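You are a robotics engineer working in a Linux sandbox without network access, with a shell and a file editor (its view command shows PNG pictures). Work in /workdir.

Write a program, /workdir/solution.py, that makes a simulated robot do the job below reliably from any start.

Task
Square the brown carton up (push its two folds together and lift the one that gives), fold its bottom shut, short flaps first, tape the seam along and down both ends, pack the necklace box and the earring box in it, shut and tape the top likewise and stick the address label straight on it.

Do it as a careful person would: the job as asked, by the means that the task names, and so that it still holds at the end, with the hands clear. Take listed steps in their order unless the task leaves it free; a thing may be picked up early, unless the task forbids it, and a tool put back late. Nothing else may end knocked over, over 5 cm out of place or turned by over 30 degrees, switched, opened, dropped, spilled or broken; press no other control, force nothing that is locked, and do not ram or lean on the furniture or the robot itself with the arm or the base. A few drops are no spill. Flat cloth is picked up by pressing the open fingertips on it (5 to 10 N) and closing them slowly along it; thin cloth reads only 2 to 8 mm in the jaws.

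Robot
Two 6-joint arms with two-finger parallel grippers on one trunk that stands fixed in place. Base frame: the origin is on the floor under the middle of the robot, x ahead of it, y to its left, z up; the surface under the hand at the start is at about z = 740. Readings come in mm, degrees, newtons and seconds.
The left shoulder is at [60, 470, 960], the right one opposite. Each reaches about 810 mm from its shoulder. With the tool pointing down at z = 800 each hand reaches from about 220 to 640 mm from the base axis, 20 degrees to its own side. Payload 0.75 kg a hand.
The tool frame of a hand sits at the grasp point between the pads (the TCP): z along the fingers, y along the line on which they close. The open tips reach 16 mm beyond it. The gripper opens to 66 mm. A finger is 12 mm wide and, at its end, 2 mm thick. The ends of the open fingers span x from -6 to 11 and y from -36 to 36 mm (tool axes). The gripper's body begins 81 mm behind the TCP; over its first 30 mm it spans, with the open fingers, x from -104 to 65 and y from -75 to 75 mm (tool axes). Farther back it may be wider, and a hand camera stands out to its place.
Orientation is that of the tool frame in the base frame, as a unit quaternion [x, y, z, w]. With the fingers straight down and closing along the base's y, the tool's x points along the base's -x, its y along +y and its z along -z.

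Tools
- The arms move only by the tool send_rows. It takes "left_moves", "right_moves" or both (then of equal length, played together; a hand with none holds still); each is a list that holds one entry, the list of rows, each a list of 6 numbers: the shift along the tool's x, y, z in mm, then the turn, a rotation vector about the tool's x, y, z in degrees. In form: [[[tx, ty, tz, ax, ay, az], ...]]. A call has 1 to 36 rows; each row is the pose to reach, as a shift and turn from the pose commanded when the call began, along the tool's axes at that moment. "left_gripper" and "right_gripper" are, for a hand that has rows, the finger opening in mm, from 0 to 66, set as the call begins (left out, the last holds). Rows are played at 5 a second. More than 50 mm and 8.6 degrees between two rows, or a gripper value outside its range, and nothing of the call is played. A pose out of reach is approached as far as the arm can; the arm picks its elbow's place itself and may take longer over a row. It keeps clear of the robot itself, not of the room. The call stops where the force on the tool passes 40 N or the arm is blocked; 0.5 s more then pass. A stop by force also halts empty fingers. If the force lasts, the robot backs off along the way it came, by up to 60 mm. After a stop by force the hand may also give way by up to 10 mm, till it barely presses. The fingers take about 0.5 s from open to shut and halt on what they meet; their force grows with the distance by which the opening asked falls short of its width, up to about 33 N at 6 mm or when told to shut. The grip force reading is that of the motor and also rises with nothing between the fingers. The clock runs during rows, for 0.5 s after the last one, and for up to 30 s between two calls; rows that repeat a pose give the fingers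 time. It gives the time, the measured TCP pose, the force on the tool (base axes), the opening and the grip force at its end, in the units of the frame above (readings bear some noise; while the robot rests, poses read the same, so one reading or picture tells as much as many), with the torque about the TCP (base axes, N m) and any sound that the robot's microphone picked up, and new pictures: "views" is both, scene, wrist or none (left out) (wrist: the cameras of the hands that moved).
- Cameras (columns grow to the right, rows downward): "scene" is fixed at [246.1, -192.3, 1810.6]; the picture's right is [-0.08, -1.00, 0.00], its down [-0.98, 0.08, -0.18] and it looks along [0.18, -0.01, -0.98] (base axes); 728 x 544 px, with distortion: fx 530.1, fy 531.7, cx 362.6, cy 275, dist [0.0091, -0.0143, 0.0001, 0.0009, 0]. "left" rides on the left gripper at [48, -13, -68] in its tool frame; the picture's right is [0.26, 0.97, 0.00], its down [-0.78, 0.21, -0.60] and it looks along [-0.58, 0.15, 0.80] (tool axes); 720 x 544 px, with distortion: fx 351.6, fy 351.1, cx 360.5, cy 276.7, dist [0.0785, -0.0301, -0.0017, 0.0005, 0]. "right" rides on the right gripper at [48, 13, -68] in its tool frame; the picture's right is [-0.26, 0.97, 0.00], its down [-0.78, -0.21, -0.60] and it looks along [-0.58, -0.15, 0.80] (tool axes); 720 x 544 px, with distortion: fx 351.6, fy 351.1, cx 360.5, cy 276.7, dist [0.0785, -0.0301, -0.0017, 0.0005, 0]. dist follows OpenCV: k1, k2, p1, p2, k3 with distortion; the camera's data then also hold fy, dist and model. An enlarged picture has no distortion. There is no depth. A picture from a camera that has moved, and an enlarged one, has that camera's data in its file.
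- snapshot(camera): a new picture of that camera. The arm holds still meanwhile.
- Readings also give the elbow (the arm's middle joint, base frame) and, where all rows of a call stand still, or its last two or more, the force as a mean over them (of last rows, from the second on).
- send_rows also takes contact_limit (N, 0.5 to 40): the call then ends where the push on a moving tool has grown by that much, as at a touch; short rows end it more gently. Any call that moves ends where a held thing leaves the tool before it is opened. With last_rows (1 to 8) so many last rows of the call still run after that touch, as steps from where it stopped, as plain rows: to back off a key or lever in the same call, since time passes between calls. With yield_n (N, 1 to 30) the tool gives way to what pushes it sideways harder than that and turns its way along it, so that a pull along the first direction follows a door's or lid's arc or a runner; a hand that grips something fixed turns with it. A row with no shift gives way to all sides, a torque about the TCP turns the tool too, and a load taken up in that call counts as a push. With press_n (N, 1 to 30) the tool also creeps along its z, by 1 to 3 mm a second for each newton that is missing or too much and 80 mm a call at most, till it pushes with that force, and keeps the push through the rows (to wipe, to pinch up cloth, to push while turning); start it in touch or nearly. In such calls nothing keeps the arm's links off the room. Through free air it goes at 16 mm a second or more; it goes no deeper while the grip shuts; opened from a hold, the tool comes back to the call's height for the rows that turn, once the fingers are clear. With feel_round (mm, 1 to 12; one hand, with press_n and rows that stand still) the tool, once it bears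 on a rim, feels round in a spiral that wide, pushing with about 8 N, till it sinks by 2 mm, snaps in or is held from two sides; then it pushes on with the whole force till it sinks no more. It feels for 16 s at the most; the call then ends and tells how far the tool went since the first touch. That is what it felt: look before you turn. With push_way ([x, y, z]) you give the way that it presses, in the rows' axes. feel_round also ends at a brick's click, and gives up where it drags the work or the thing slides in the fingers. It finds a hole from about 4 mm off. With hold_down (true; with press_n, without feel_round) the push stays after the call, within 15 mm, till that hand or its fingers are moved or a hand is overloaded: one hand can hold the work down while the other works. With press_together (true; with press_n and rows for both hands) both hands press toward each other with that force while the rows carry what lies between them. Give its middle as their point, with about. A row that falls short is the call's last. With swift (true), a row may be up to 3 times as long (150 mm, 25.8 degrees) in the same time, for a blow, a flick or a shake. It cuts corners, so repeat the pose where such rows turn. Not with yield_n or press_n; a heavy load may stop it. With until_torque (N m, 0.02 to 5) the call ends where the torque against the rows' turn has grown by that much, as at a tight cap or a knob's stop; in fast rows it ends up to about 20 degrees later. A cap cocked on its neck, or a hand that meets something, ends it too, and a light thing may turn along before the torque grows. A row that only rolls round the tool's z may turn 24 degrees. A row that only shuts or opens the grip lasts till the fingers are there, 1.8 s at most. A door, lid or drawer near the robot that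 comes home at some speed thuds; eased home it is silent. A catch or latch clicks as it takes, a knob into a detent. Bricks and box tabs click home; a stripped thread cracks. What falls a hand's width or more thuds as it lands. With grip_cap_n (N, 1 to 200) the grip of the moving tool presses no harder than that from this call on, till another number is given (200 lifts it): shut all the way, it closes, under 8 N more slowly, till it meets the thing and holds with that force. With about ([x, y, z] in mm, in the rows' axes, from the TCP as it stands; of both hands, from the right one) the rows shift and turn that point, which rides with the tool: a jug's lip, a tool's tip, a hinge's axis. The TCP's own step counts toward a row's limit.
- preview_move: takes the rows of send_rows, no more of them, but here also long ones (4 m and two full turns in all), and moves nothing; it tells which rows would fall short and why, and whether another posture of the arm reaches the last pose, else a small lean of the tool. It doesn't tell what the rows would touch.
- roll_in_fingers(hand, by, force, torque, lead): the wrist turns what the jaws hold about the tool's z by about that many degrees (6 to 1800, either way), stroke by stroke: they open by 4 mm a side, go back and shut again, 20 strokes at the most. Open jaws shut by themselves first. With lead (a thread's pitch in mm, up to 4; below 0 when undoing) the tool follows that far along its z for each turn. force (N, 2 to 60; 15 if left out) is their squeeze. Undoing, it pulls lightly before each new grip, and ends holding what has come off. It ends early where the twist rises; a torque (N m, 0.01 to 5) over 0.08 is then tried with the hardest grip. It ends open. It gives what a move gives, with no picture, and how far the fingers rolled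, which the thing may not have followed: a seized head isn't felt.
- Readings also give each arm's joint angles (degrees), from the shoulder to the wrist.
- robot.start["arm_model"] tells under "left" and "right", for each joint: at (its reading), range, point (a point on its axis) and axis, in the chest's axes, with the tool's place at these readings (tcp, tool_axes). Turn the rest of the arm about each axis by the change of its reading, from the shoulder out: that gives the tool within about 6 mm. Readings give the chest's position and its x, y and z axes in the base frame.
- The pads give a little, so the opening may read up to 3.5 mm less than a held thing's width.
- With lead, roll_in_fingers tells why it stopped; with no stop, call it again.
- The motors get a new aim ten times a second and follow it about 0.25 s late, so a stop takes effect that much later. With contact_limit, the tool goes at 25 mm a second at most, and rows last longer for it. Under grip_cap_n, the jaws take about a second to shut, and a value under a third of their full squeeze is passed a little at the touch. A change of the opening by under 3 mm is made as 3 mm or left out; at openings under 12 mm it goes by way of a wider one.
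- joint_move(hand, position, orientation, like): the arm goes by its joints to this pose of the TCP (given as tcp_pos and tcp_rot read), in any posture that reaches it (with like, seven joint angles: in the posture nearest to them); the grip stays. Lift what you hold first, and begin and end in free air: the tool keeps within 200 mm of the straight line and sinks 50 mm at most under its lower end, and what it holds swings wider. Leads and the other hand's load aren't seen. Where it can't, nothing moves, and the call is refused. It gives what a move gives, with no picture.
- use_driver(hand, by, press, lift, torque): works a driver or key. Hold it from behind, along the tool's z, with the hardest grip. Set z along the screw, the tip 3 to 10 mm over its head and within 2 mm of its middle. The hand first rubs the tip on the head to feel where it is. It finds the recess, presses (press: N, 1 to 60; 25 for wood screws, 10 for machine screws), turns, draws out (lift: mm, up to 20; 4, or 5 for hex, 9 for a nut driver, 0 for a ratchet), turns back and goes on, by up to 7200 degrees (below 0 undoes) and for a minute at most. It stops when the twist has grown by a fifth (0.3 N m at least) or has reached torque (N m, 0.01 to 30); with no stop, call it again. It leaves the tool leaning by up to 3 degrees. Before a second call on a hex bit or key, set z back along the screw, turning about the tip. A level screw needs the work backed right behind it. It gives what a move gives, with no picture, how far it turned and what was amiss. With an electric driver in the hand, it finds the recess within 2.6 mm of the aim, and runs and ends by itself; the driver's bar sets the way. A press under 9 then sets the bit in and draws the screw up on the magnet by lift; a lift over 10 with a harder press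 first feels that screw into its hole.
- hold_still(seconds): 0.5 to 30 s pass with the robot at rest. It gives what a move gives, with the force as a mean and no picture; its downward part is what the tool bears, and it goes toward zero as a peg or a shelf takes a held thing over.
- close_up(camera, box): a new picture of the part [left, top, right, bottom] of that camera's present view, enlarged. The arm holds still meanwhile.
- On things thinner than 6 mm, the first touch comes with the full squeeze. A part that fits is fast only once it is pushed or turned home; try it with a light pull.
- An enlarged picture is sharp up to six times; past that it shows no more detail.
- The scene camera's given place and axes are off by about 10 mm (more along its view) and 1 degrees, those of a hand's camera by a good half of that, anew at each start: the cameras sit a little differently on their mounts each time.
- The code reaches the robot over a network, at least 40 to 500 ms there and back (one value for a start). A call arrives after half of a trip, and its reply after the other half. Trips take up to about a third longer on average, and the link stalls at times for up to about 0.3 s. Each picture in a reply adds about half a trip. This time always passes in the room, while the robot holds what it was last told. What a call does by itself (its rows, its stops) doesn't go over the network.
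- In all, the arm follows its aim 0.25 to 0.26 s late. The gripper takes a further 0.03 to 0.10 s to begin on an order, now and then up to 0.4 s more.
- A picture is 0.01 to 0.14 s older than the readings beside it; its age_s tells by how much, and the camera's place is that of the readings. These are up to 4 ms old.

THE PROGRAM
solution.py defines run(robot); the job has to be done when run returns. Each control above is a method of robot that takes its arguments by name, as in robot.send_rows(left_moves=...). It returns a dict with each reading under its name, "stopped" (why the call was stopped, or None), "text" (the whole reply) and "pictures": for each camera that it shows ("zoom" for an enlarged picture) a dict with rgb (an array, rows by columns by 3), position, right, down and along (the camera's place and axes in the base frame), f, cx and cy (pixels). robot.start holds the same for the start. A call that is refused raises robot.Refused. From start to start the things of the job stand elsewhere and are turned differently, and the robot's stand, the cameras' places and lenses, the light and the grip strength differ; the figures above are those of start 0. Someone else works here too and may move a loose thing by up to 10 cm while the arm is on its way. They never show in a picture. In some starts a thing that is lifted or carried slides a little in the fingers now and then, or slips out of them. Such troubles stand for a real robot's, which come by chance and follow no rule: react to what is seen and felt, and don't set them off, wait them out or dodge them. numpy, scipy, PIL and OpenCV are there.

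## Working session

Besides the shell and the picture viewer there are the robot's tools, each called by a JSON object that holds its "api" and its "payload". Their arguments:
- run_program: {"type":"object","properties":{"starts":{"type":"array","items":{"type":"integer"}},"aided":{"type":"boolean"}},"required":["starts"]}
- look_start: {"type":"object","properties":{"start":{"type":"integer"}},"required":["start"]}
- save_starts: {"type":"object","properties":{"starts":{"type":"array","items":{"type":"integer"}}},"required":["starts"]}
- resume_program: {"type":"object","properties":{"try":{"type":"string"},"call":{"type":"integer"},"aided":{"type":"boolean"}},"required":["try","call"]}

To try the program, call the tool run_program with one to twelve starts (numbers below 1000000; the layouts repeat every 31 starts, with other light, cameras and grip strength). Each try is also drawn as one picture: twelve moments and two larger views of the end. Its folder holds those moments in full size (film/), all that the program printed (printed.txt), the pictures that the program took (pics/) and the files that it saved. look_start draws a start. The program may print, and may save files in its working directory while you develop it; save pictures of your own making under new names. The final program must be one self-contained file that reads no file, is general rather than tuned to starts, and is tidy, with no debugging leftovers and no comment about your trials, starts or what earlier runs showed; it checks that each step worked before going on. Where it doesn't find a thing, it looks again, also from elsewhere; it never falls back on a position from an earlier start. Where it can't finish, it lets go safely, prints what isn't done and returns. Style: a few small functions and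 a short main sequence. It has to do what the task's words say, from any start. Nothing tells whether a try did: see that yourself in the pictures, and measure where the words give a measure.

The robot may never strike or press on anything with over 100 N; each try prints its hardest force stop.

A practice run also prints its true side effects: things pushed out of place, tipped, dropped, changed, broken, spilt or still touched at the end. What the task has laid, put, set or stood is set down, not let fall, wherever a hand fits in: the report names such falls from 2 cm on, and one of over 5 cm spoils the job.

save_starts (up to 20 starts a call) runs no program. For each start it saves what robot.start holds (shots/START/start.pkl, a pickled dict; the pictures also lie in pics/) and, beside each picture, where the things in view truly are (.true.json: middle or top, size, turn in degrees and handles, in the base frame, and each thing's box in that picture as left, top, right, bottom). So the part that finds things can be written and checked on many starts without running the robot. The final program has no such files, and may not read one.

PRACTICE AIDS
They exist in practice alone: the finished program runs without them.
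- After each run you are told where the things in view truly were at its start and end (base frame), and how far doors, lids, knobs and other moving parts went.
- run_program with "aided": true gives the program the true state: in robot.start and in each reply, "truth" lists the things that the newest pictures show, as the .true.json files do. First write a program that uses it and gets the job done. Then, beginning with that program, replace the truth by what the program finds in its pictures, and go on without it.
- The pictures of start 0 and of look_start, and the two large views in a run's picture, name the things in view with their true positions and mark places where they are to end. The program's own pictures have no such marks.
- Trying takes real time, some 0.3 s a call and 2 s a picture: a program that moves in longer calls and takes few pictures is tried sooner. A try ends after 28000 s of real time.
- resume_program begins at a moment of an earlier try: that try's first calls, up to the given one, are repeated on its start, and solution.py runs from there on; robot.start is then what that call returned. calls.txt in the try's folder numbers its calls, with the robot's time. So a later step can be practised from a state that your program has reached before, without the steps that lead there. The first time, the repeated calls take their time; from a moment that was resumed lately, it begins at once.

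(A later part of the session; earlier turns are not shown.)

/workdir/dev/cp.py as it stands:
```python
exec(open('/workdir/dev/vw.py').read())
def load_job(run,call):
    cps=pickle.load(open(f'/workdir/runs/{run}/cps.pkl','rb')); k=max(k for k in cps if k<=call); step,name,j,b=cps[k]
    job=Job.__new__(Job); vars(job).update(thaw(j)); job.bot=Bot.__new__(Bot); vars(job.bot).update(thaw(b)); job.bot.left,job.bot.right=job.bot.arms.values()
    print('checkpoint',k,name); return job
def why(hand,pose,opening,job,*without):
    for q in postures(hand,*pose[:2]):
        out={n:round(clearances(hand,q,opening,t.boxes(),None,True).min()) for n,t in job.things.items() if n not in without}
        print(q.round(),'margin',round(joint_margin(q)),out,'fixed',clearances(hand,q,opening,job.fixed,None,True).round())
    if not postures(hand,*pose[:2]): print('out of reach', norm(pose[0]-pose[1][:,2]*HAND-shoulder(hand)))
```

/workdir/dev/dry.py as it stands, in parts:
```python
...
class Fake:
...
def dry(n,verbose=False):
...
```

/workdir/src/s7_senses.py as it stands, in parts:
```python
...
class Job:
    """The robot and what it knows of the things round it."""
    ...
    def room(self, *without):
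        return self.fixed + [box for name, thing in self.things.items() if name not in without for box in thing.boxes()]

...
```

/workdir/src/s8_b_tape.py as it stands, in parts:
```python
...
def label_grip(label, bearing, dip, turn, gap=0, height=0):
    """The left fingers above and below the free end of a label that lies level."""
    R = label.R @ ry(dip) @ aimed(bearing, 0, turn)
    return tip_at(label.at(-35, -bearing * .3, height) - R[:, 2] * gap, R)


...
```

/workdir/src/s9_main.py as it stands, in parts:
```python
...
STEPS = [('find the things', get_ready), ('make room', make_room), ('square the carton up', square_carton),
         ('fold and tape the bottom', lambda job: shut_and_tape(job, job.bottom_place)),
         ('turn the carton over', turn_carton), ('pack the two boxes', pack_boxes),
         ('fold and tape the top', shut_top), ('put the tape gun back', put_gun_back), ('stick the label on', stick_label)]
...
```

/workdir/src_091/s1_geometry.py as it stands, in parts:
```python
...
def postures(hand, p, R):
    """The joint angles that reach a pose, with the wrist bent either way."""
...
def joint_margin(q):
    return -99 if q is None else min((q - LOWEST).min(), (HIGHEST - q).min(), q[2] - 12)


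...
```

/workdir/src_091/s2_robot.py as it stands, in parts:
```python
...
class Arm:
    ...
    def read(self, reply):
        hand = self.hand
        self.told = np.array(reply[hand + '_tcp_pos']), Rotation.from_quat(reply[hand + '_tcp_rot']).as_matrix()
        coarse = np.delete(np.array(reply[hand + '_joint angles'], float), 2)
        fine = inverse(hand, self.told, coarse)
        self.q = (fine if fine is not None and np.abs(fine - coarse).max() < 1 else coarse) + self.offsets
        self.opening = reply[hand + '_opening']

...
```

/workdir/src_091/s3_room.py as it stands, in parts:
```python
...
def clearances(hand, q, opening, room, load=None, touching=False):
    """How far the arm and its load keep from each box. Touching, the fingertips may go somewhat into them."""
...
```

```bash
cd /workdir; cat src/s7_senses.py; cat dev/dry.py; cat /tmp/a.py; cat src/dv_run.py src/dv_b1.py
```

```text
# ---------------------------------------------------------------- knowing where things are

WATCH = {hand: postures(hand, *eye_pose(hand, np.array([215, 410 * s - 25, 1240]), (430, -70, 860), 0, 21))[0]
         for hand, s in SIDE.items()}
ITEMS = [Item('necklace box', (120, 50, 30), 'teal'), Item('earring box', (70, 50, 34), 'pink')]
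SURROUNDINGS = [PLATFORM, span((175, -900, 640), (1100, 1100, TABLE)), span((745, -900, TABLE), (1100, 1100, 860))]


def table_edges(views):
    """x of the wooden table's front edge and y of its left edge: the last lines along which it gets much brighter."""
    def step(ahead, along, point):
        grid = np.array([[point(a, b) for b in along] for a in ahead], float)
        changes = []
        for view in views:
            colour = np.log(view.sample(grid) + 15.)
            colour[view.sample(grid, (~covered(view)).astype(np.uint8)) == 0] = np.nan
            changes.append(colour[4:] - colour[:-4])
        changes = np.ma.masked_invalid(np.concatenate(changes, 1))
        change = np.ma.median(changes, 1).filled(0) @ [2, 0, -1] * ramp(changes.count(1).min(1), 0, 25)
        return ahead[np.flatnonzero(change >= max(.15, change.max() * .45)).max(initial=0)]

    front = step(range(172, 380, 3), range(-450, 150, 8), lambda x, y: (x, y, TABLE))
    return front, step(range(460, 150, -3), range(front + 20, 800, 6), lambda y, x: (x, y, TABLE))


class Job:
    """The robot and what it knows of the things round it."""

    def __init__(self, robot):
        self.bot, self.things, self.fixed, self.packed, self.retries = Bot(robot), {}, list(SURROUNDINGS), set(), 0
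        self.gun_home = self.label = None

    @property
    def carton(self):
        return self.things['carton']

    def room(self, *without):
        return self.fixed + [box for name, thing in self.things.items() if name not in without for box in thing.boxes()]

    def withdraw(self, hands=SIDE):
        """Take those of the hands that are free to where they watch the work."""
        for arm in map(self.bot.arms.get, hands):
            if not arm.busy and not arm.held and np.abs(arm.goal - WATCH[arm.hand]).max() > 2:
                travel(self.bot, arm.hand, WATCH[arm.hand], self.room())

    def evidence(self, views, thing):
        top = skin(thing.boxes(), 1e3)[:, 2].max()
        hiding = [box for name, near in self.things.items() for box in near.boxes()
                  if name != thing.name and box.centre[2] > top]
        hiding += [box.moved(*arm.pose) for arm in self.bot.arms.values() for box in arm.cargo() if arm.held.name != thing.name]
        return [Evidence(view, hiding) for view in views]

    def look_at(self, thing):
        """Evidence from enlarged pictures of all cameras that have the thing in view."""
        corners, views = skin(thing.boxes(), 1e3), []
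        margin = max(30, 125 - thing.half[0])
        region = np.vstack([corners + [x, y, 0] for x in (-margin, margin) for y in (-margin, margin)])
        for camera, view in self.bot.whole_views.items():
            if camera in SIDE:
                if isinstance(self.bot.arms[camera].held, Gun) and not isinstance(thing, Gun):
                    continue
                (p, R), (offset, mount), view = self.bot.arms[camera].pose, camera_mount(camera), copy.copy(view)
                view.eye = p + R @ offset, R @ mount
            pixels = view.pixels(skin(thing.boxes(), 30))
            if ((pixels > 0) & (pixels < view.size)).all(1).mean() > .2:
                views.append(self.bot.view(camera, view.box_round(region)))
        return self.evidence(views, thing)

    def measure(self, *guesses):
        """Look for a thing round its guessed places and shapes, and keep the one that fits best."""
        for _ in range(3):
            evidences = self.look_at(guesses[0])
            thing = best_fit(evidences, guesses, 110, 35)
            if norm(thing.place[:2] - guesses[0].place[:2]) < 30:
                break
            guesses = [thing]
        quality, seen = judge(evidences, thing.sketch(), thing.place)
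        if quality < .33 or seen < .4:
            raise Lost(f'the {thing.name} is not seen')
        self.things[thing.name] = thing
        return thing

    def peer(self, hand, target, places):
        """Turn a hand's camera on the target from the first of the places that it reaches well."""
        options = {(rank, roll): [eye_pose(hand, place, target, roll)] for rank, place in enumerate(places) for roll in range(-150, 181, 30)}
        travel(self.bot, hand, Plan(hand, options, 66, self.room(), cost=lambda rank, _: rank * 5).joints[0], self.room(), 66)

    def search(self, *guesses, reach=200, turn=180):
        """Look for a thing all over the table; failing that, with each free hand from nearer by."""
        self.withdraw()
        views, target = [self.bot.view(camera) for camera in ('scene', *SIDE)], guesses[0].centre
        free = [hand for hand, arm in self.bot.arms.items() if not arm.busy and not arm.held]
        for hand in [None] + sorted(free, key=lambda hand: norm(shoulder(hand) - target)):
            with suppress(Lost, NoWay):
                if hand:
                    self.withdraw()
                    home = unit((shoulder(hand) - target) * [1, 1, 0])
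                    self.peer(hand, target, [np.r_[(target + home * back)[:2], 1150] for back in range(60, 400, 60)])
                    views += [self.bot.view(hand), self.bot.view()]
                return self.measure(best_fit(self.evidence(views, guesses[0]), guesses, reach, turn))
        raise Lost(f'the {guesses[0].name} was not found')

    def find(self, thing):
        """Look for a thing that may have moved or fallen."""
        try:
            return self.measure(*thing.variants())
        except Lost:
            return self.search(*thing.variants(), reach=300)

    def survey(self):
        self.withdraw()
        self.front, self.left_edge = table_edges([self.bot.view(camera) for camera in ('scene', *SIDE)])
        self.fixed.append(span((175, self.left_edge + 50, TABLE), (1100, 1100, 830)))
        self.search(Feeder().placed((570, self.left_edge - 170, 0)), turn=75)
        self.search(Gun().placed((490, -480, 0)), turn=60)
        for item in ITEMS:
            self.search(item.placed((self.front + 160, self.left_edge - 170, 0)), turn=90)
        self.search(Carton().resting().placed((470, -200, -90)))


def best_fit(evidences, guesses, reach, turn):
    return max((fit(evidences, guess, reach, turn) for guess in guesses), key=lambda thing: score(evidences, thing))


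def engage(job, name, planner):
    """Take hands to the starts of their plans for a thing and look again. Gives the thing and the plans, fitted to it."""
    for _ in range(3):
        before = job.things[name]
        plans = planner(before)
        job.withdraw([hand for hand in SIDE if all(plan.hand != hand for plan in plans)])
        for plan in plans:
            travel(job.bot, plan.hand, plan.joints[0], job.room(), plan.opening)
        now = job.measure(before)
        if norm(now.place[:2] - before.place[:2]) < 12 and abs(wrap(now.yaw - before.yaw)) < 4:
            turn = rz(now.yaw - before.yaw)
            for plan in plans:
                plan.poses = [(now.centre + turn @ (p - before.centre), turn @ R, *load) for p, R, *load in plan.poses]
            return now, *plans
    raise Trouble(f'the {name} does not keep still')


def push_flaps(job, plans):
    job.bot.follow({plan.hand: plan.poses[1:] for plan in plans}, speed=8)
    if any(norm(arm.aim[0] - arm.pose[0]) > 20 for arm in job.bot.arms.values()):
        raise Trouble('a flap does not give way')


def leave(job, hands, *expected, height=70):
    """Take the hands away and see what has become of the thing."""
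    rise(job.bot, hands, height)
    job.things[expected[0].name] = expected[0]
    job.withdraw()
    return job.measure(*expected)


import os,sys,glob,pickle,time,traceback
for f in sorted(glob.glob('/workdir/src/s[0-9]_*.py')): exec(compile(open(f).read(),f,'exec'))
np.set_printoptions(precision=0, suppress=True, linewidth=200)
L=pickle.load(open('/workdir/dev/layouts.pkl','rb'))
EDGE={0:(250,250),1:(250,300),2:(250,300),3:(250,250),4:(250,300),5:(250,300),6:(250,300),7:(200,350),8:(250,300),9:(300,250),10:(300,350),11:(350,350),12:(300,300),13:(300,250),14:(250,300),15:(200,350),16:(300,350),17:(250,300),18:(250,300),19:(300,300),20:(300,250),21:(300,200),22:(250,400),23:(300,250),24:(250,350),25:(250,350),26:(300,250),27:(250,400),28:(250,300),29:(300,400),30:(250,300)}
GUNS={1:(435,-432,17),8:(486,-464,2),23:(569,-560,5),7:(424,-465,16),28:(457,-449,7),17:(483,-457,9),2:(480,-460,5),4:(480,-460,5),5:(470,-460,5),9:(530,-520,5),30:(480,-460,5),15:(440,-450,10),3:(470,-500,10)}
class Fake:
    Refused=OSError
    def __init__(s,n): s.start=pickle.load(open(f'/workdir/shots/{n}/start.pkl','rb'))
def play(self,commands,grips=None,**o):
    for h,c in commands.items(): a=self.arms[h]; a.q=a.goal; a.command=c[-1]; J.rows+=len(c)/len(commands)
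    for h,o in (grips or {}).items():
        fn=sys._getframe(2).f_code.co_name; self.arms[h].opening=o if o else {'pick_item':48,'drag_gun':22,'move_by_flap':3}.get(fn,0)
    J.calls+=1
    if 'roll' in (sys._getframe(3).f_code.co_name,): self.sounds+=['rip']*3
Bot.play=play
def jump(self,hand,q=None): a=self.arms[hand]; a.goal=a.q=a.q if q is None else q; a.command=a.aim
Bot.jump=jump; Bot.wait=lambda s,t:None
_order=Arm.order
def order(self,q,load=np.zeros(6)):
    r=_order(self,q,load); J.k+=1
    if J.k%2==0 and J.things:
        fs=[]; f=sys._getframe(1)
        while f: fs.append(f.f_code.co_name); f=f.f_back
        fn=next((n for n in fs if n not in ('order','follow','go','<dictcomp>','<listcomp>','together','roll','dab','swing','settle')),'?')
        if fn!='travel':
            ld=skin(self.cargo()) if self.held else None
            groups={n:t.boxes() for n,t in J.things.items()}; groups['fixed']=J.fixed; groups['mate']=bulk(J.bot.arms[other(self.hand)])
            for n,b in groups.items():
                if n=='carton' and (fn not in ('tape_far_half','tape_near_half','roll_on_wall','roll_on_top','take_gun','put_gun_down','drag_gun','flip_gun','peel_label','lay_label','press_label','rise','pick_item','set_item_down')): continue
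                if n=='mate' and len(sys._getframe(1).f_locals.get('steps') or sys._getframe(2).f_locals.get('steps') or [])>1: continue
                if n in ('necklace box','earring box') and fn=='pick_item' or n=='tape gun' and fn in ('take_gun','put_gun_down','drag_gun','flip_gun','rise'): continue
                c=clearances(self.hand,q,self.opening,b,None if n=='carton' and 'roll' in fs or n=='fixed' and fn in('put_gun_down','take_gun','set_item_down','pick_item') else ld,True).min()
                k=(fn,self.hand[0],n[:6]); J.hits[k]=min(J.hits.get(k,99),c+(5 if fn=='rise' else 0))
    return r
Arm.order=order
def measure(self,*g): self.things[g[0].name]=g[0]; self.looks+=1; return g[0]
_drag=drag_flat
def drag_flat(job,*a):
    job.hits['sweep',]=clearance(blend(job.carton,job.squaring_place,np.linspace(.1,1,10)),job.room('carton')[len(SURROUNDINGS):]); _drag(job,*a)
_slide=drag_gun
def drag_gun(job,place,*a):
    job.hits['gunsweep',]=min(job.hits.get(('gunsweep',),99),clearance(blend(job.things['tape gun'],place,np.linspace(.1,1,10)),job.room('tape gun')[len(SURROUNDINGS):])); return _slide(job,place,*a)
def fallen(job):
    for pl in ((450,-330,170),(520,-420,-80),(400,-560,100)):
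        job.things['tape gun']=Gun().but(R=rx(180)).placed(pl); put_gun_back(job)
if os.environ.get('FLIP'): STEPS[2:]=[('flip',fallen)]
Job.measure=measure
def see_gun_seat(job): pass
def get_ready(job):
    l=L[job.n]
    for h in SIDE: job.bot.jump(h,WATCH[h])
    job.front,job.left_edge=EDGE[job.n][0]-5,EDGE[job.n][1]
    lf=l['leaflet']; job.leaflet=Box((lf[0]+20,lf[1],873),leaflet_axes(lf[2]),(500,305,10)); job.fixed+=[job.leaflet,span((175,job.left_edge+50,TABLE),(1100,1100,830))]
    gun=job.gun0=Gun().placed(GUNS.get(job.n,l['gun']))
    for t in (Feeder().placed(l['feeder']),gun,ITEMS[0].placed(l['necklace']),ITEMS[1].placed(l['earring']),Carton().resting().placed(l['carton'])): job.things[t.name]=t
STEPS[0]=('look',get_ready)
def find_item(job,item): job.packed.add(item.name)
def is_taped(*a): return True
Bot.view=lambda *a: None
def see_gun_seat(job):
    arm=job.bot.right; arm.held=GUN_HELD
    if os.environ.get('NOD') and sys._getframe(1).f_locals.get('friction',0)<30: arm.held=Gun().but(centre=PADS + ry(-42) @ [85, 18, 0], R=ry(-42))
_init=Plan.__init__
def init(self,*a,**k):
    _init(self,*a,**k); f=sys._getframe(1)
    while f.f_code.co_name in ('planner','<lambda>','engage','push_plan','fold_plan','<listcomp>'): f=f.f_back
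    J.plans.append((f.f_code.co_name,self.hand[0],round(self.score),tuple(x for x in self.key if not isinstance(x,Box))))
Plan.__init__=init
def dry(n,verbose=False):
    global J
    J=Job(Fake(n)); J.n=n; J.k=J.rows=J.calls=J.looks=0; J.hits={}; J.plans=[]; t0=time.time(); out=''
    for what,step in STEPS[:int(os.environ.get('LAST',99))]:
        try: step(J)
        except Trouble as e:
            tb=[f.name for f in traceback.extract_tb(e.__traceback__)][1:]; out=f'FAIL {what}: {e} {tb[-5:]}'; break
    print(n,'sq',J.squaring_place,'b',J.bottom_place,'top',J.top_place,'t',J.turning_place,'park'*int(J.gun_rest.place[1]!=J.gun0.place[1]),'staged',sum(p[0]=='set_item_down' for p in J.plans),f'{time.time()-t0:.0f}s',out)
    low={}
    for p in J.plans:
        if p[2]<-4: low[p[:2]]=min(low.get(p[:2],0),p[2])
    print('     low',{f'{k[0]}.{k[1]}':v for k,v in low.items()},'hits',{'.'.join(k):round(v) for k,v in J.hits.items() if v<3})
    if verbose:
        print('calls',J.calls,'rows',J.rows,'looks',J.looks)
        for p in J.plans: print('   ',p)
    sys.stdout.flush()
if __name__=='__main__':
    a=sys.argv[1:]; v='-v' in a; ns=[int(x) for x in a if x!='-v'] or range(31)
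    if len(ns)>2:
        import multiprocessing as mp
        with mp.Pool(2) as p: p.map(dry,ns,1)
    else:
        for n in ns: dry(n,v)
import sys; sys.argv=['x']
__name__='x'
exec(open('/workdir/dev/dry.py').read())
s=open('/workdir/dev/cp.py').read(); exec(s[s.index('def why'):])
def setup(n,last):
    global J
    J=Job(Fake(n)); J.n=n; J.k=J.rows=J.calls=J.looks=0; J.hits={}; J.plans=[]
    for what,step in STEPS[:last]: step(J)
    print(n,{k:t.place for k,t in J.things.items()},J.front,J.left_edge,J.leaflet.centre,J.squaring_place)
for n in (30,21):
    setup(n,2); c=J.carton.placed(J.squaring_place)
    for p in (anchor(c,20,0,50),anchor(c,9,0)): why('left',p,0,J,'carton')
for n in (22,7):
    setup(n,1); f=J.things['label feeder']
    for b in (-45,-30,-15,0,15,30):
        for back in ((40,0),(0,0)):
            p=label_grip(f,b,15,90,*back); qs=postures('left',*p[:2])
            print(b,back,[(q.round(),round(joint_margin(q)),round(clearances('left',q,30,J.room(),None,True).min())) for q in qs[:1]])
# ---- DEV RUNNER
import sys
def freeze(o):
    if isinstance(o, (Box, Arm, View)): return {'__c': type(o).__name__, 'v': {k: freeze(v) for k, v in vars(o).items() if k != 'rgb'}}
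    if isinstance(o, dict): return {k: freeze(v) for k, v in o.items()}
    if isinstance(o, list): return [freeze(v) for v in o]
    return copy.deepcopy(o)
def thaw(o):
    if isinstance(o, dict) and '__c' in o:
        c = globals()[o['__c']]; n = c.__new__(c); vars(n).update(thaw(o['v'])); return n
    if isinstance(o, dict): return {k: thaw(v) for k, v in o.items()}
    if isinstance(o, list): return [thaw(v) for v in o]
    return o
CPS = {}
def checkpoint(job, name):
    log = job.bot.robot
    CPS[log.n] = (log.step, name, freeze({k: v for k, v in vars(job).items() if k != 'bot'}), freeze({k: v for k, v in vars(job.bot).items() if k not in ('robot', 'left', 'right')}))
def restore(job, run, call):
    cps = pickle.load(open(f'/workdir/runs/{run}/cps.pkl', 'rb')); step, name, j, b = cps[max(k for k in cps if k <= call)]
    vars(job).update(thaw(j)); vars(job.bot).update(thaw(b)); job.bot.left, job.bot.right = job.bot.arms.values()
    log = job.bot.robot; log.n = call
    r = log.start if 'left_tcp_pos' in log.start else log.hold_still(seconds=.5)
    for a in job.bot.arms.values(): a.read(r)
    if call not in cps:
        for h in SIDE: job.bot.jump(h)
    return step
TNAME = {'label': 'address label', 'label feeder': 'address label', 'tape gun': 'red tape gun', 'carton': 'brown carton'}
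def versus(thing, T):
    t = T.get(TNAME.get(thing.name, thing.name))
    if thing.name != 'carton':
        if t is None: return 'no truth'
        d = thing.place-np.r_[t['centre'][:2], t['yaw']+90*(thing.name != 'tape gun')]; d[2] = wrap(d[2], 180)
        return f'err {d}' + (f" tilt {t['tilt']}" if t['tilt'] else '')
    walls = [thing.at(*thing.wall(s)[0]) for s in range(4)]
    ds = [min((walls[s]-T[n]['centre'] for s in ss), key=norm) for n, ss in (('brown carton', (1, 3)), ('back wall', (1, 3)), ('left wall', (0, 2)), ('right wall', (0, 2))) if n in T]
    up = ['-']*4
    for n, f in T.items():
        if n.endswith('flap'):
            s, e = min(((s, e) for s in range(4) for e in (1, -1)), key=lambda k: norm(thing.at(*thing.flap(k[0], 0, k[1])[0])-f['pivot']))
            if e == 1: up[s] = round(f['now'])
    return (f"err {np.mean(ds, 0) if ds else ''} yaw {wrap(thing.yaw-t['yaw'], 180) if t else 99:.1f} tilt {t and t['tilt']} shear {thing.shear}/{T.get('left wall', {}).get('now')}"
            f" flaps {[a if a is None else round(a) for a in thing.upper]}/{up}").replace("'", '')
def callers(skip=2):
    f = sys._getframe(skip); out = []
    while f and f.f_code.co_name != 'run':
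        if f.f_code.co_name not in ('<lambda>', 'planner', '<listcomp>', 'wrapped', 'until', 'attempt'): out.append(f.f_code.co_name)
        f = f.f_back
    return out
LOG = []
def note(log, *words): LOG.append(f'{log.n} {log.t:.0f}s '+' '.join(str(w) for w in words))
_judge, _measure, _plan, _best_fit = judge, Job.measure, Plan.__init__, best_fit
FITS = []; MOVED = {}
def judge(evidences, sketch, place):
    global JUDGED; JUDGED = _judge(evidences, sketch, place); return JUDGED
def best_fit(evidences, guesses, reach, turn):
    r = _best_fit(evidences, guesses, reach, turn); FITS.append(([e.view.index for e in evidences], freeze(list(guesses)), freeze(r), reach, turn, callers())); return r
def _logged_measure(self, *guesses):
    log = self.bot.robot; first = len(log.views)
    try: return _measure(self, *guesses)
    finally:
        T = {}
        for v in log.views[first:]: T.update(v['truth'])
        th = thaw(FITS[-1][2])
        note(log, f'  F{len(FITS)-1}', '<'.join(callers()[:2]), th.name[:6], th.place.round(), 'q%.2f s%.1f' % JUDGED, ''.join(v['camera'][0] for v in log.views[first:]), versus(th, T))
        for o in self.things.values():
            t = T.get(TNAME.get(o.name, o.name))
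            if t and o.name not in ('carton', 'label feeder', th.name) and norm(o.centre[:2]-t['centre'][:2]) > 18 and MOVED.get(o.name) != t['centre']:
                MOVED[o.name] = t['centre']; note(log, '  MOVED', o.name, o.place, t['centre'], t['yaw'], t['tilt'])
Job.measure = _logged_measure
def _logged_plan(self, *a, **k):
    _plan(self, *a, **k)
    note(THE_LOG, '    plan', next(c for c in callers() if c not in ('engage', 'push_plan', 'fold_plan')), self.hand[0], round(self.score), str(tuple(np.round(x).astype(int).tolist() for x in self.key if not isinstance(x, Box))).replace(' ', ''))
Plan.__init__ = _logged_plan
def wrapped(name):
    f = globals()[name]
    def wrapped(job, *a, **k):
        checkpoint(job, name); note(job.bot.robot, name.upper(), *[x for x in a if isinstance(x, (int, str))]); return f(job, *a, **k)
    wrapped.__name__ = name; globals()[name] = wrapped
for _n in 'drag_flat square_up stand_up carry slide_shut turn_over fold_short_flaps crimp spread_long_flaps shut_long_flaps hold_flaps drag_gun flip_gun pick_item set_item_down tape_far_half tape_near_half put_gun_down bare_ends peel_label lay_label press_label recover'.split(): wrapped(_n)
_roll = roll
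def roll(job, *s, **k):
    r = _roll(job, *s, **k)
    if any(len(x) > 4 for x in s): note(job.bot.robot, '    roll', s[-1][:2], 'rips', r, 'e', job.carton.R.T@(job.bot.right.pose[0]-job.bot.right.aim[0]), 'op', job.bot.right.opening)
    return r
_seat = see_gun_seat
def see_gun_seat(job):
    log = job.bot.robot; arm = job.bot.right
    try: _seat(job)
    finally:
        t = log.truth.get('red tape gun'); g = arm.held.moved(*arm.pose); d = arm.held.seen_from(GUN_HELD.centre, GUN_HELD.R)
        note(log, '  seat', d.centre, 'turn %.1f' % heading(d.R[[0, 2], 0]), 'q%.2f s%.1f' % JUDGED, t and f"err in gun {g.R.T@(g.centre-t['centre'])} truth {t['yaw']} {t['tilt']} {t['foot_top_z']}")
        FITS[-1] = (FITS[-1][0], freeze([GUN_HELD.moved(*arm.pose)]), freeze(g), 0, 0, ['seat']); LOG[-1] += f' F{len(FITS)-1}'
_taped, _packed, _attempt, _settle = is_taped, find_item, attempt, Bot.settle
def is_taped(carton, views, middle, along):
    r = _taped(carton, views, middle, along); note(THE_LOG, '    taped', middle, r, 'view', views[-1].index); return r
def find_item(job, item):
    _packed(job, item); log = job.bot.robot; t = log.truth.get(item.name)
    note(log, '    packed', item.name, item.name in job.packed, t and (job.carton.R.T@(t['centre']-job.carton.centre), round(wrap(t['yaw']+90-job.carton.yaw, 180)), t['tilt']))
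def settle(self, hand, *a):
    _settle(self, hand, *a); arm = self.arms[hand]
    if isinstance(arm.held, Label):
        l = arm.held.moved(*arm.pose); THE_JOB.look_at(l); t = self.robot.truth.get('address label')
        note(self.robot, '    label at', l.centre, round(l.yaw), 'view', len(self.robot.views)-1, t and (t['centre'], t['yaw'], t['tilt'], t['foot_top_z']))
Bot.settle = settle
def loud(f):
    def wrapped(job):
        try: return f(job)
        except Exception as e:
            log = job.bot.robot; where = [f'{x.name}:{x.lineno}' for x in traceback.extract_tb(e.__traceback__) if x.name not in ('wrapped', '<lambda>', 'until')]
            note(log, 'TROUBLE', repr(e), where); print(f'  call {log.n}', [w.split(':')[0] for w in where][-4:])
            if not isinstance(e, Trouble): traceback.print_exc()
            for cam in ('scene', 'left', 'right'): job.bot.view(cam)
            note(log, '  views', len(log.views)-3, {k: (t['centre'], t['yaw'], t['tilt']) for k, t in getattr(log, 'last', {}).items() if k in ('red tape gun', 'necklace box', 'earring box', 'brown carton')})
            raise
    return wrapped
recover = loud(recover)
def run(robot):
    global THE_LOG, THE_JOB
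    log = THE_LOG = Log(robot); job = THE_JOB = Job(log); first = restore(job, *RESUME) if RESUME else 0; t0 = time.time()
    try:
        for log.step in range(first, LAST):
            what, step = STEPS[log.step]; log.tag = what; checkpoint(job, what); note(log, '==', log.step, what)
            attempt(job, loud(step), 1+RECOVER)
            if log.step == 0: note(log, 'edges', job.front, job.left_edge)
        checkpoint(job, 'end'); print('ALL STEPS RAN')
    except Exception as e:
        print('FAILED', log.step, what, repr(e))
    finally:
        import resource
        print('calls', log.n, 'robot s', round(log.t), 'real s', round(time.time()-t0), 'cpu', round(time.process_time()), 'MB', resource.getrusage(0).ru_maxrss//1024)
        dump_views(log); pickle.dump(CPS, open('cps.pkl', 'wb')); pickle.dump(FITS, open('fits.pkl', 'wb')); open('log.txt', 'w').write('\n'.join(LOG)+'\n')
_follow = Bot.follow
def follow(self, paths, **k):
    _follow(self, paths, **k)
    if 'square_up' in callers()[:2] and 'rise' not in callers()[:2] and any(len(p[-1]) > 2 and norm(p[-1][2]) > 2 for p in paths.values()):
        self.view(); T = self.robot.last; w = T.get('left wall') or T.get('right wall') or {}
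        note(self.robot, '    sq', w.get('now'), T.get('brown carton', {}).get('centre'), *(f'{h[0]}e{a.pose[0]-a.aim[0]}' for h, a in self.arms.items()))
Bot.follow = follow
_room = STEPS[1][1]
def room_and_flip(job):
    _room(job)
    if abs(job.bot.robot.start['left_tcp_pos'][0]-FLIP_AT) < .3 and not job.retries:
        flip_gun(job); note(job.bot.robot, 'FLIPPED', job.things['tape gun'].R[2, 2]); put_gun_back(job)
STEPS[1] = (STEPS[1][0], room_and_flip)
FLIP_AT = 379.3
```

```bash
cd /workdir; grep -n -A8 "^def anchor" src_091/s8_a_carton.py; sed -i 's/,J.squaring_place)$/,getattr(J,"squaring_place",0))/' /tmp/a.py; OMP_NUM_THREADS=1 python3 /tmp/a.py
```

```text
238:def anchor(carton, gap, force, height=0):
239-    """Left fingertips on the table against the lower left fold."""
240-    origin, along = fold_frame(carton)
241-    return tip_at(origin - along * (LONG / 2 + 1 + gap) + Z * height, frame(along * sin(42) - Z * cos(42), along), -along * force)
242-
243-
244-def notch(carton, angle, gap=0, push=0, down=0):
245-    """Right hand, open, with the tip of its outer finger in the right fold, which has come round by the angle."""
246-    origin, along = fold_frame(carton)
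30 {'label feeder': array([538., 160.,   0.]), 'tape gun': array([ 495., -625.,    0.]), 'earring box': array([419., 248., 165.]), 'carton': array([ 436., -195.,  -80.]), 'necklace box': array([325., 240., -90.])} 245 300 [ 774. -176.  873.] [ 436. -195.  -80.]
[ 53.  35. 104. 108.  11. 151.] margin 24 {'label feeder': 103, 'tape gun': 588, 'earring box': 120, 'necklace box': 71} fixed [ 48.  67. 332. 311. 171.]
[ 53.  35. 104. -72. -11. -29.] margin 35 {'label feeder': 103, 'tape gun': 588, 'earring box': 120, 'necklace box': 71} fixed [ 48.  67. 332. 311. 171.]
[ 54.  44. 101. 128.  13. 131.] margin 26 {'label feeder': 103, 'tape gun': 576, 'earring box': 119, 'necklace box': 59} fixed [ 31.  17. 330. 293. 158.]
[ 54.  44. 101. -52. -13. -49.] margin 26 {'label feeder': 103, 'tape gun': 576, 'earring box': 119, 'necklace box': 59} fixed [ 31.  17. 330. 293. 158.]
21 {'label feeder': array([522., -11., -13.]), 'tape gun': array([ 545., -725.,   -0.]), 'earring box': array([ 521.,  131., -104.]), 'carton': array([ 454., -325.,  -85.]), 'necklace box': array([395., 150., -45.])} 295 200 [ 823. -229.  873.] [ 450. -290.  -60.]
[ 72.  49.  75. -52.  22. -23.] margin 21 {'label feeder': 143, 'tape gun': 587, 'earring box': 226, 'necklace box': 172} fixed [ 20.  67. 404. 437. 158.]
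[ 72.  49.  75. 128. -22. 157.] margin 18 {'label feeder': 143, 'tape gun': 587, 'earring box': 226, 'necklace box': 172} fixed [ 20.  67. 404. 437. 158.]
[ 72.  57.  69. -57.  20. -17.] margin 13 {'label feeder': 130, 'tape gun': 571, 'earring box': 220, 'necklace box': 164} fixed [-12.  17. 398. 419. 146.]
[ 72.  57.  69. 123. -20. 163.] margin 12 {'label feeder': 130, 'tape gun': 571, 'earring box': 220, 'necklace box': 164} fixed [-12.  17. 398. 419. 146.]
22 {'label feeder': array([568., 312., -34.]), 'tape gun': array([ 445., -390.,    2.]), 'necklace box': array([350., 136., -17.]), 'earring box': array([451., 307., 162.]), 'carton': array([ 404., -158., -120.])} 245 400 [808. -94. 873.] 0
-45 (40, 0) [(array([-15.,  51.,  91.,  79.,  85., 138.]), 19, -44)]
-45 (0, 0) [(array([-10.,  52.,  91.,  83.,  82., 138.]), 18, -27)]
-30 (40, 0) [(array([-14.,  43., 110.,  94.,  73., 126.]), 27, -41)]
-30 (0, 0) [(array([ -8.,  45., 107.,  99.,  71., 126.]), 25, -20)]
-15 (40, 0) [(array([ -9.,  37., 125., 116.,  67., 111.]), 33, -25)]
-15 (0, 0) [(array([ -4.,  40., 119., 121.,  64., 112.]), 30, -11)]
0 (40, 0) [(array([  1.,  34., 136., 145.,  66.,  96.]), 30, -3)]
0 (0, 0) [(array([  5.,  38., 128., 148.,  63.,  98.]), 27, -1)]
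15 (40, 0) [(array([ 16.,  34., 140., 177.,  69.,  86.]), -2, 16)]
15 (0, 0) [(array([ 16.,  37., 131., 177.,  64.,  87.]), -2, 4)]
30 (40, 0) [(array([  31.,   36.,  137., -151.,   70.,   79.]), 24, 17)]
30 (0, 0) [(array([  28.,   39.,  129., -154.,   66.,   77.]), 21, -4)]
7 {'label feeder': array([501., 226., -32.]), 'tape gun': array([ 424., -465.,   16.]), 'necklace box': array([366., 119., -30.]), 'earring box': array([341., 282.,  21.]), 'carton': array([ 416., -135.,  -89.])} 195 350 [ 738. -106.  873.] 0
-45 (40, 0) [(array([ -5.,  43., 114.,  92.,  78., 124.]), 27, -23)]
-45 (0, 0) [(array([  1.,  45., 112.,  98.,  75., 124.]), 25, -21)]
-30 (40, 0) [(array([ -0.,  37., 129., 113.,  71., 111.]), 33, -13)]
-30 (0, 0) [(array([  6.,  40., 125., 119.,  69., 112.]), 30, -10)]
-15 (40, 0) [(array([ 10.,  33., 140., 141.,  71.,  98.]), 34, -1)]
-15 (0, 0) [(array([ 15.,  37., 133., 145.,  67., 100.]), 30, -3)]
0 (40, 0) [(array([ 26.,  32., 145., 174.,  73.,  90.]), 1, 4)]
0 (0, 0) [(array([ 27.,  36., 137., 175.,  68.,  91.]), 0, -6)]
15 (40, 0) [(array([  44.,   33.,  143., -152.,   72.,   84.]), 23, 1)]
15 (0, 0) [(array([  40.,   37.,  135., -155.,   68.,   82.]), 20, -7)]
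30 (40, 0) [(array([  56.,   36.,  133., -123.,   71.,   73.]), 34, 0)]
30 (0, 0) [(array([  50.,   39.,  128., -128.,   69.,   72.]), 31, -5)]
```

```bash
cd /workdir; cat > /tmp/b.py <<'E'
import sys; sys.argv=['x']
__name__='x'
exec(open('/workdir/dev/dry.py').read())
s=open('/workdir/dev/cp.py').read(); exec(s[s.index('def why'):])
def setup(n,last):
    global J
    J=Job(Fake(n)); J.n=n; J.k=J.rows=J.calls=J.looks=0; J.hits={}; J.plans=[]
    for what,step in STEPS[:last]: step(J)
    print(n,{k:t.place for k,t in J.things.items()},J.front,J.left_edge,J.leaflet.centre,getattr(J,'squaring_place',0))
E
cat /tmp/b.py > /tmp/c.py; cat >> /tmp/c.py <<'E'
for n in (22,7,27):
    setup(n,1); f=J.things['label feeder']
    for k in list(J.things):
        if k!='label feeder': del J.things[k]
    for b in (-45,-30,-15,0,15):
        for back in ((40,0),(0,0)):
            p=label_grip(f,b,15,90,*back); qs=postures('left',*p[:2]); q=qs[0]
            print(b,back,q.round(),round(joint_margin(q)),clearances('left',q,30,J.room(),None,True).round())
E
OMP_NUM_THREADS=1 python3 /tmp/c.py; grep -n -A22 "^class Feeder" src/s6_things.py; ls shots/22/pics
```

```text
22 {'label feeder': array([568., 312., -34.]), 'tape gun': array([ 445., -390.,    2.]), 'necklace box': array([350., 136., -17.]), 'earring box': array([451., 307., 162.]), 'carton': array([ 404., -158., -120.])} 245 400 [808. -94. 873.] 0
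-45 (40, 0) [-15.  51.  91.  79.  85. 138.] 19 [130.  24. 155. 320. -44.  58.  42.]
-45 (0, 0) [-10.  52.  91.  83.  82. 138.] 18 [128.  17. 149. 286. -27.  32.  24.]
-30 (40, 0) [-14.  43. 110.  94.  73. 126.] 27 [143.  31. 192. 324. -41.  65.  43.]
-30 (0, 0) [ -8.  45. 107.  99.  71. 126.] 25 [139.  22. 176. 286. -20.  33.  23.]
-15 (40, 0) [ -9.  37. 125. 116.  67. 111.] 33 [140.  36. 230. 326. -25.  70.  48.]
-15 (0, 0) [ -4.  40. 119. 121.  64. 112.] 30 [147.  26. 204. 286. -11.  35.  24.]
0 (40, 0) [  1.  34. 136. 145.  66.  96.] 30 [122.  38. 250. 325.  -3.  73.  51.]
0 (0, 0) [  5.  38. 128. 148.  63.  98.] 27 [150.  28. 218. 285.  -1.  36.  24.]
15 (40, 0) [ 16.  34. 140. 177.  69.  86.] -2 [ 91.  35. 258. 321.  16.  70.  48.]
15 (0, 0) [ 16.  37. 131. 177.  64.  87.] -2 [123.  25. 221. 283.  27.  35.  24.]
7 {'label feeder': array([501., 226., -32.]), 'tape gun': array([ 424., -465.,   16.]), 'necklace box': array([366., 119., -30.]), 'earring box': array([341., 282.,  21.]), 'carton': array([ 416., -135.,  -89.])} 195 350 [ 738. -106.  873.] 0
-45 (40, 0) [ -5.  43. 114.  92.  78. 124.] 27 [136.  24. 228. 254. -23.  58.  42.]
-45 (0, 0) [  1.  45. 112.  98.  75. 124.] 25 [140.  17. 220. 220. -21.  32.  24.]
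-30 (40, 0) [ -0.  37. 129. 113.  71. 111.] 33 [ 97.  31. 265. 258. -13.  65.  43.]
-30 (0, 0) [  6.  40. 125. 119.  69. 112.] 30 [113.  22. 247. 221. -10.  33.  23.]
-15 (40, 0) [ 10.  33. 140. 141.  71.  98.] 34 [ 71.  36. 302. 261.  -1.  70.  48.]
-15 (0, 0) [ 15.  37. 133. 145.  67. 100.] 30 [ 95.  26. 276. 222.  -3.  35.  24.]
0 (40, 0) [ 26.  32. 145. 174.  73.  90.] 1 [ 54.  38. 318. 262.  16.  73.  51.]
0 (0, 0) [ 27.  36. 137. 175.  68.  91.] 0 [ 81.  28. 285. 222.  20.  36.  24.]
15 (40, 0) [  44.   33.  143. -152.   72.   84.] 23 [ 28.  35. 326. 259.  57.  70.  48.]
15 (0, 0) [  40.   37.  135. -155.   68.   82.] 20 [ 56.  25. 289. 221.  68.  35.  24.]
27 {'label feeder': array([514., 252., -30.]), 'tape gun': array([ 485., -403.,    6.]), 'necklace box': array([ 344.,  121., -140.]), 'earring box': array([ 309.,  247., -157.]), 'carton': array([ 425., -141.,  -83.])} 245 400 [696. -74. 873.] 0
-45 (40, 0) [ -8.  43. 113.  91.  78. 125.] 27 [142.  24. 221. 217. -17.  58.  42.]
-45 (0, 0) [ -2.  45. 111.  96.  76. 125.] 25 [140.  17. 211. 181. -17.  32.  24.]
-30 (40, 0) [ -4.  37. 128. 111.  71. 112.] 33 [105.  31. 257. 220.  -5.  65.  43.]
-30 (0, 0) [  2.  40. 124. 117.  69. 113.] 30 [123.  22. 238. 180.  -8.  33.  23.]
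-15 (40, 0) [  5.  34. 140. 138.  70.  99.] 36 [ 81.  36. 294. 220.   7.  70.  48.]
-15 (0, 0) [ 10.  37. 133. 143.  67. 100.] 32 [107.  26. 267. 180.   7.  35.  24.]
0 (40, 0) [ 21.  32. 145. 171.  73.  90.] 4 [ 62.  38. 306. 217.  35.  73.  51.]
0 (0, 0) [ 22.  36. 137. 172.  68.  91.] 3 [ 89.  28. 273. 178.  48.  36.  24.]
15 (40, 0) [  39.   33.  143. -155.   72.   85.] 20 [ 37.  35. 314. 212.  87.  70.  48.]
15 (0, 0) [  36.   36.  136. -158.   68.   83.] 17 [ 66.  25. 276. 176.  96.  35.  24.]
71:class Feeder(Thing):
72-    """The label feeder, with its origin in the middle of the label and its x from the label's free end inward."""
73-    name = 'label feeder'
74-
75-    def __init__(self):
76-        super().__init__((0, 0, TABLE + 75), np.eye(3), (190, 120, 0))
77-
78-    def parts(self):
79-        return [span((-21, -60, -75), (97, 60, 0)), span((-45, -30, -4), (-21, 30, 0))]
80-
81-    def look(self):
82-        body = span((-12, -60, -75), (97, 60, -1))
83-        rim = np.vstack([area(0, 90, y, y + 16, 0) for y in (-54, 38)] + [area(54, 90, -30, 30, 0)])
84-        return Sketch([body], box_lines(body) + rectangle(-45, 45, -30, 30, 0) * 2,
85-                      [(area(-10, 40, -25, 25, 0), 'white', .2), (rim, 'white', -.2)], 4)
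86-
87-
88-class Gun(Thing):
89-    """The tape gun on its side, with its x from the handle to the roller."""
90-    name, weight, middle = 'tape gun', 4.5, (10, 0, 0)
91-
92-    def __init__(self):
93-        super().__init__((0, 0, TABLE + 29), np.eye(3), (307, 125, 58))
000_left.json
000_left.png
000_left.true.json
000_right.json
000_right.png
000_right.true.json
000_scene.json
000_scene.png
000_scene.true.json
```

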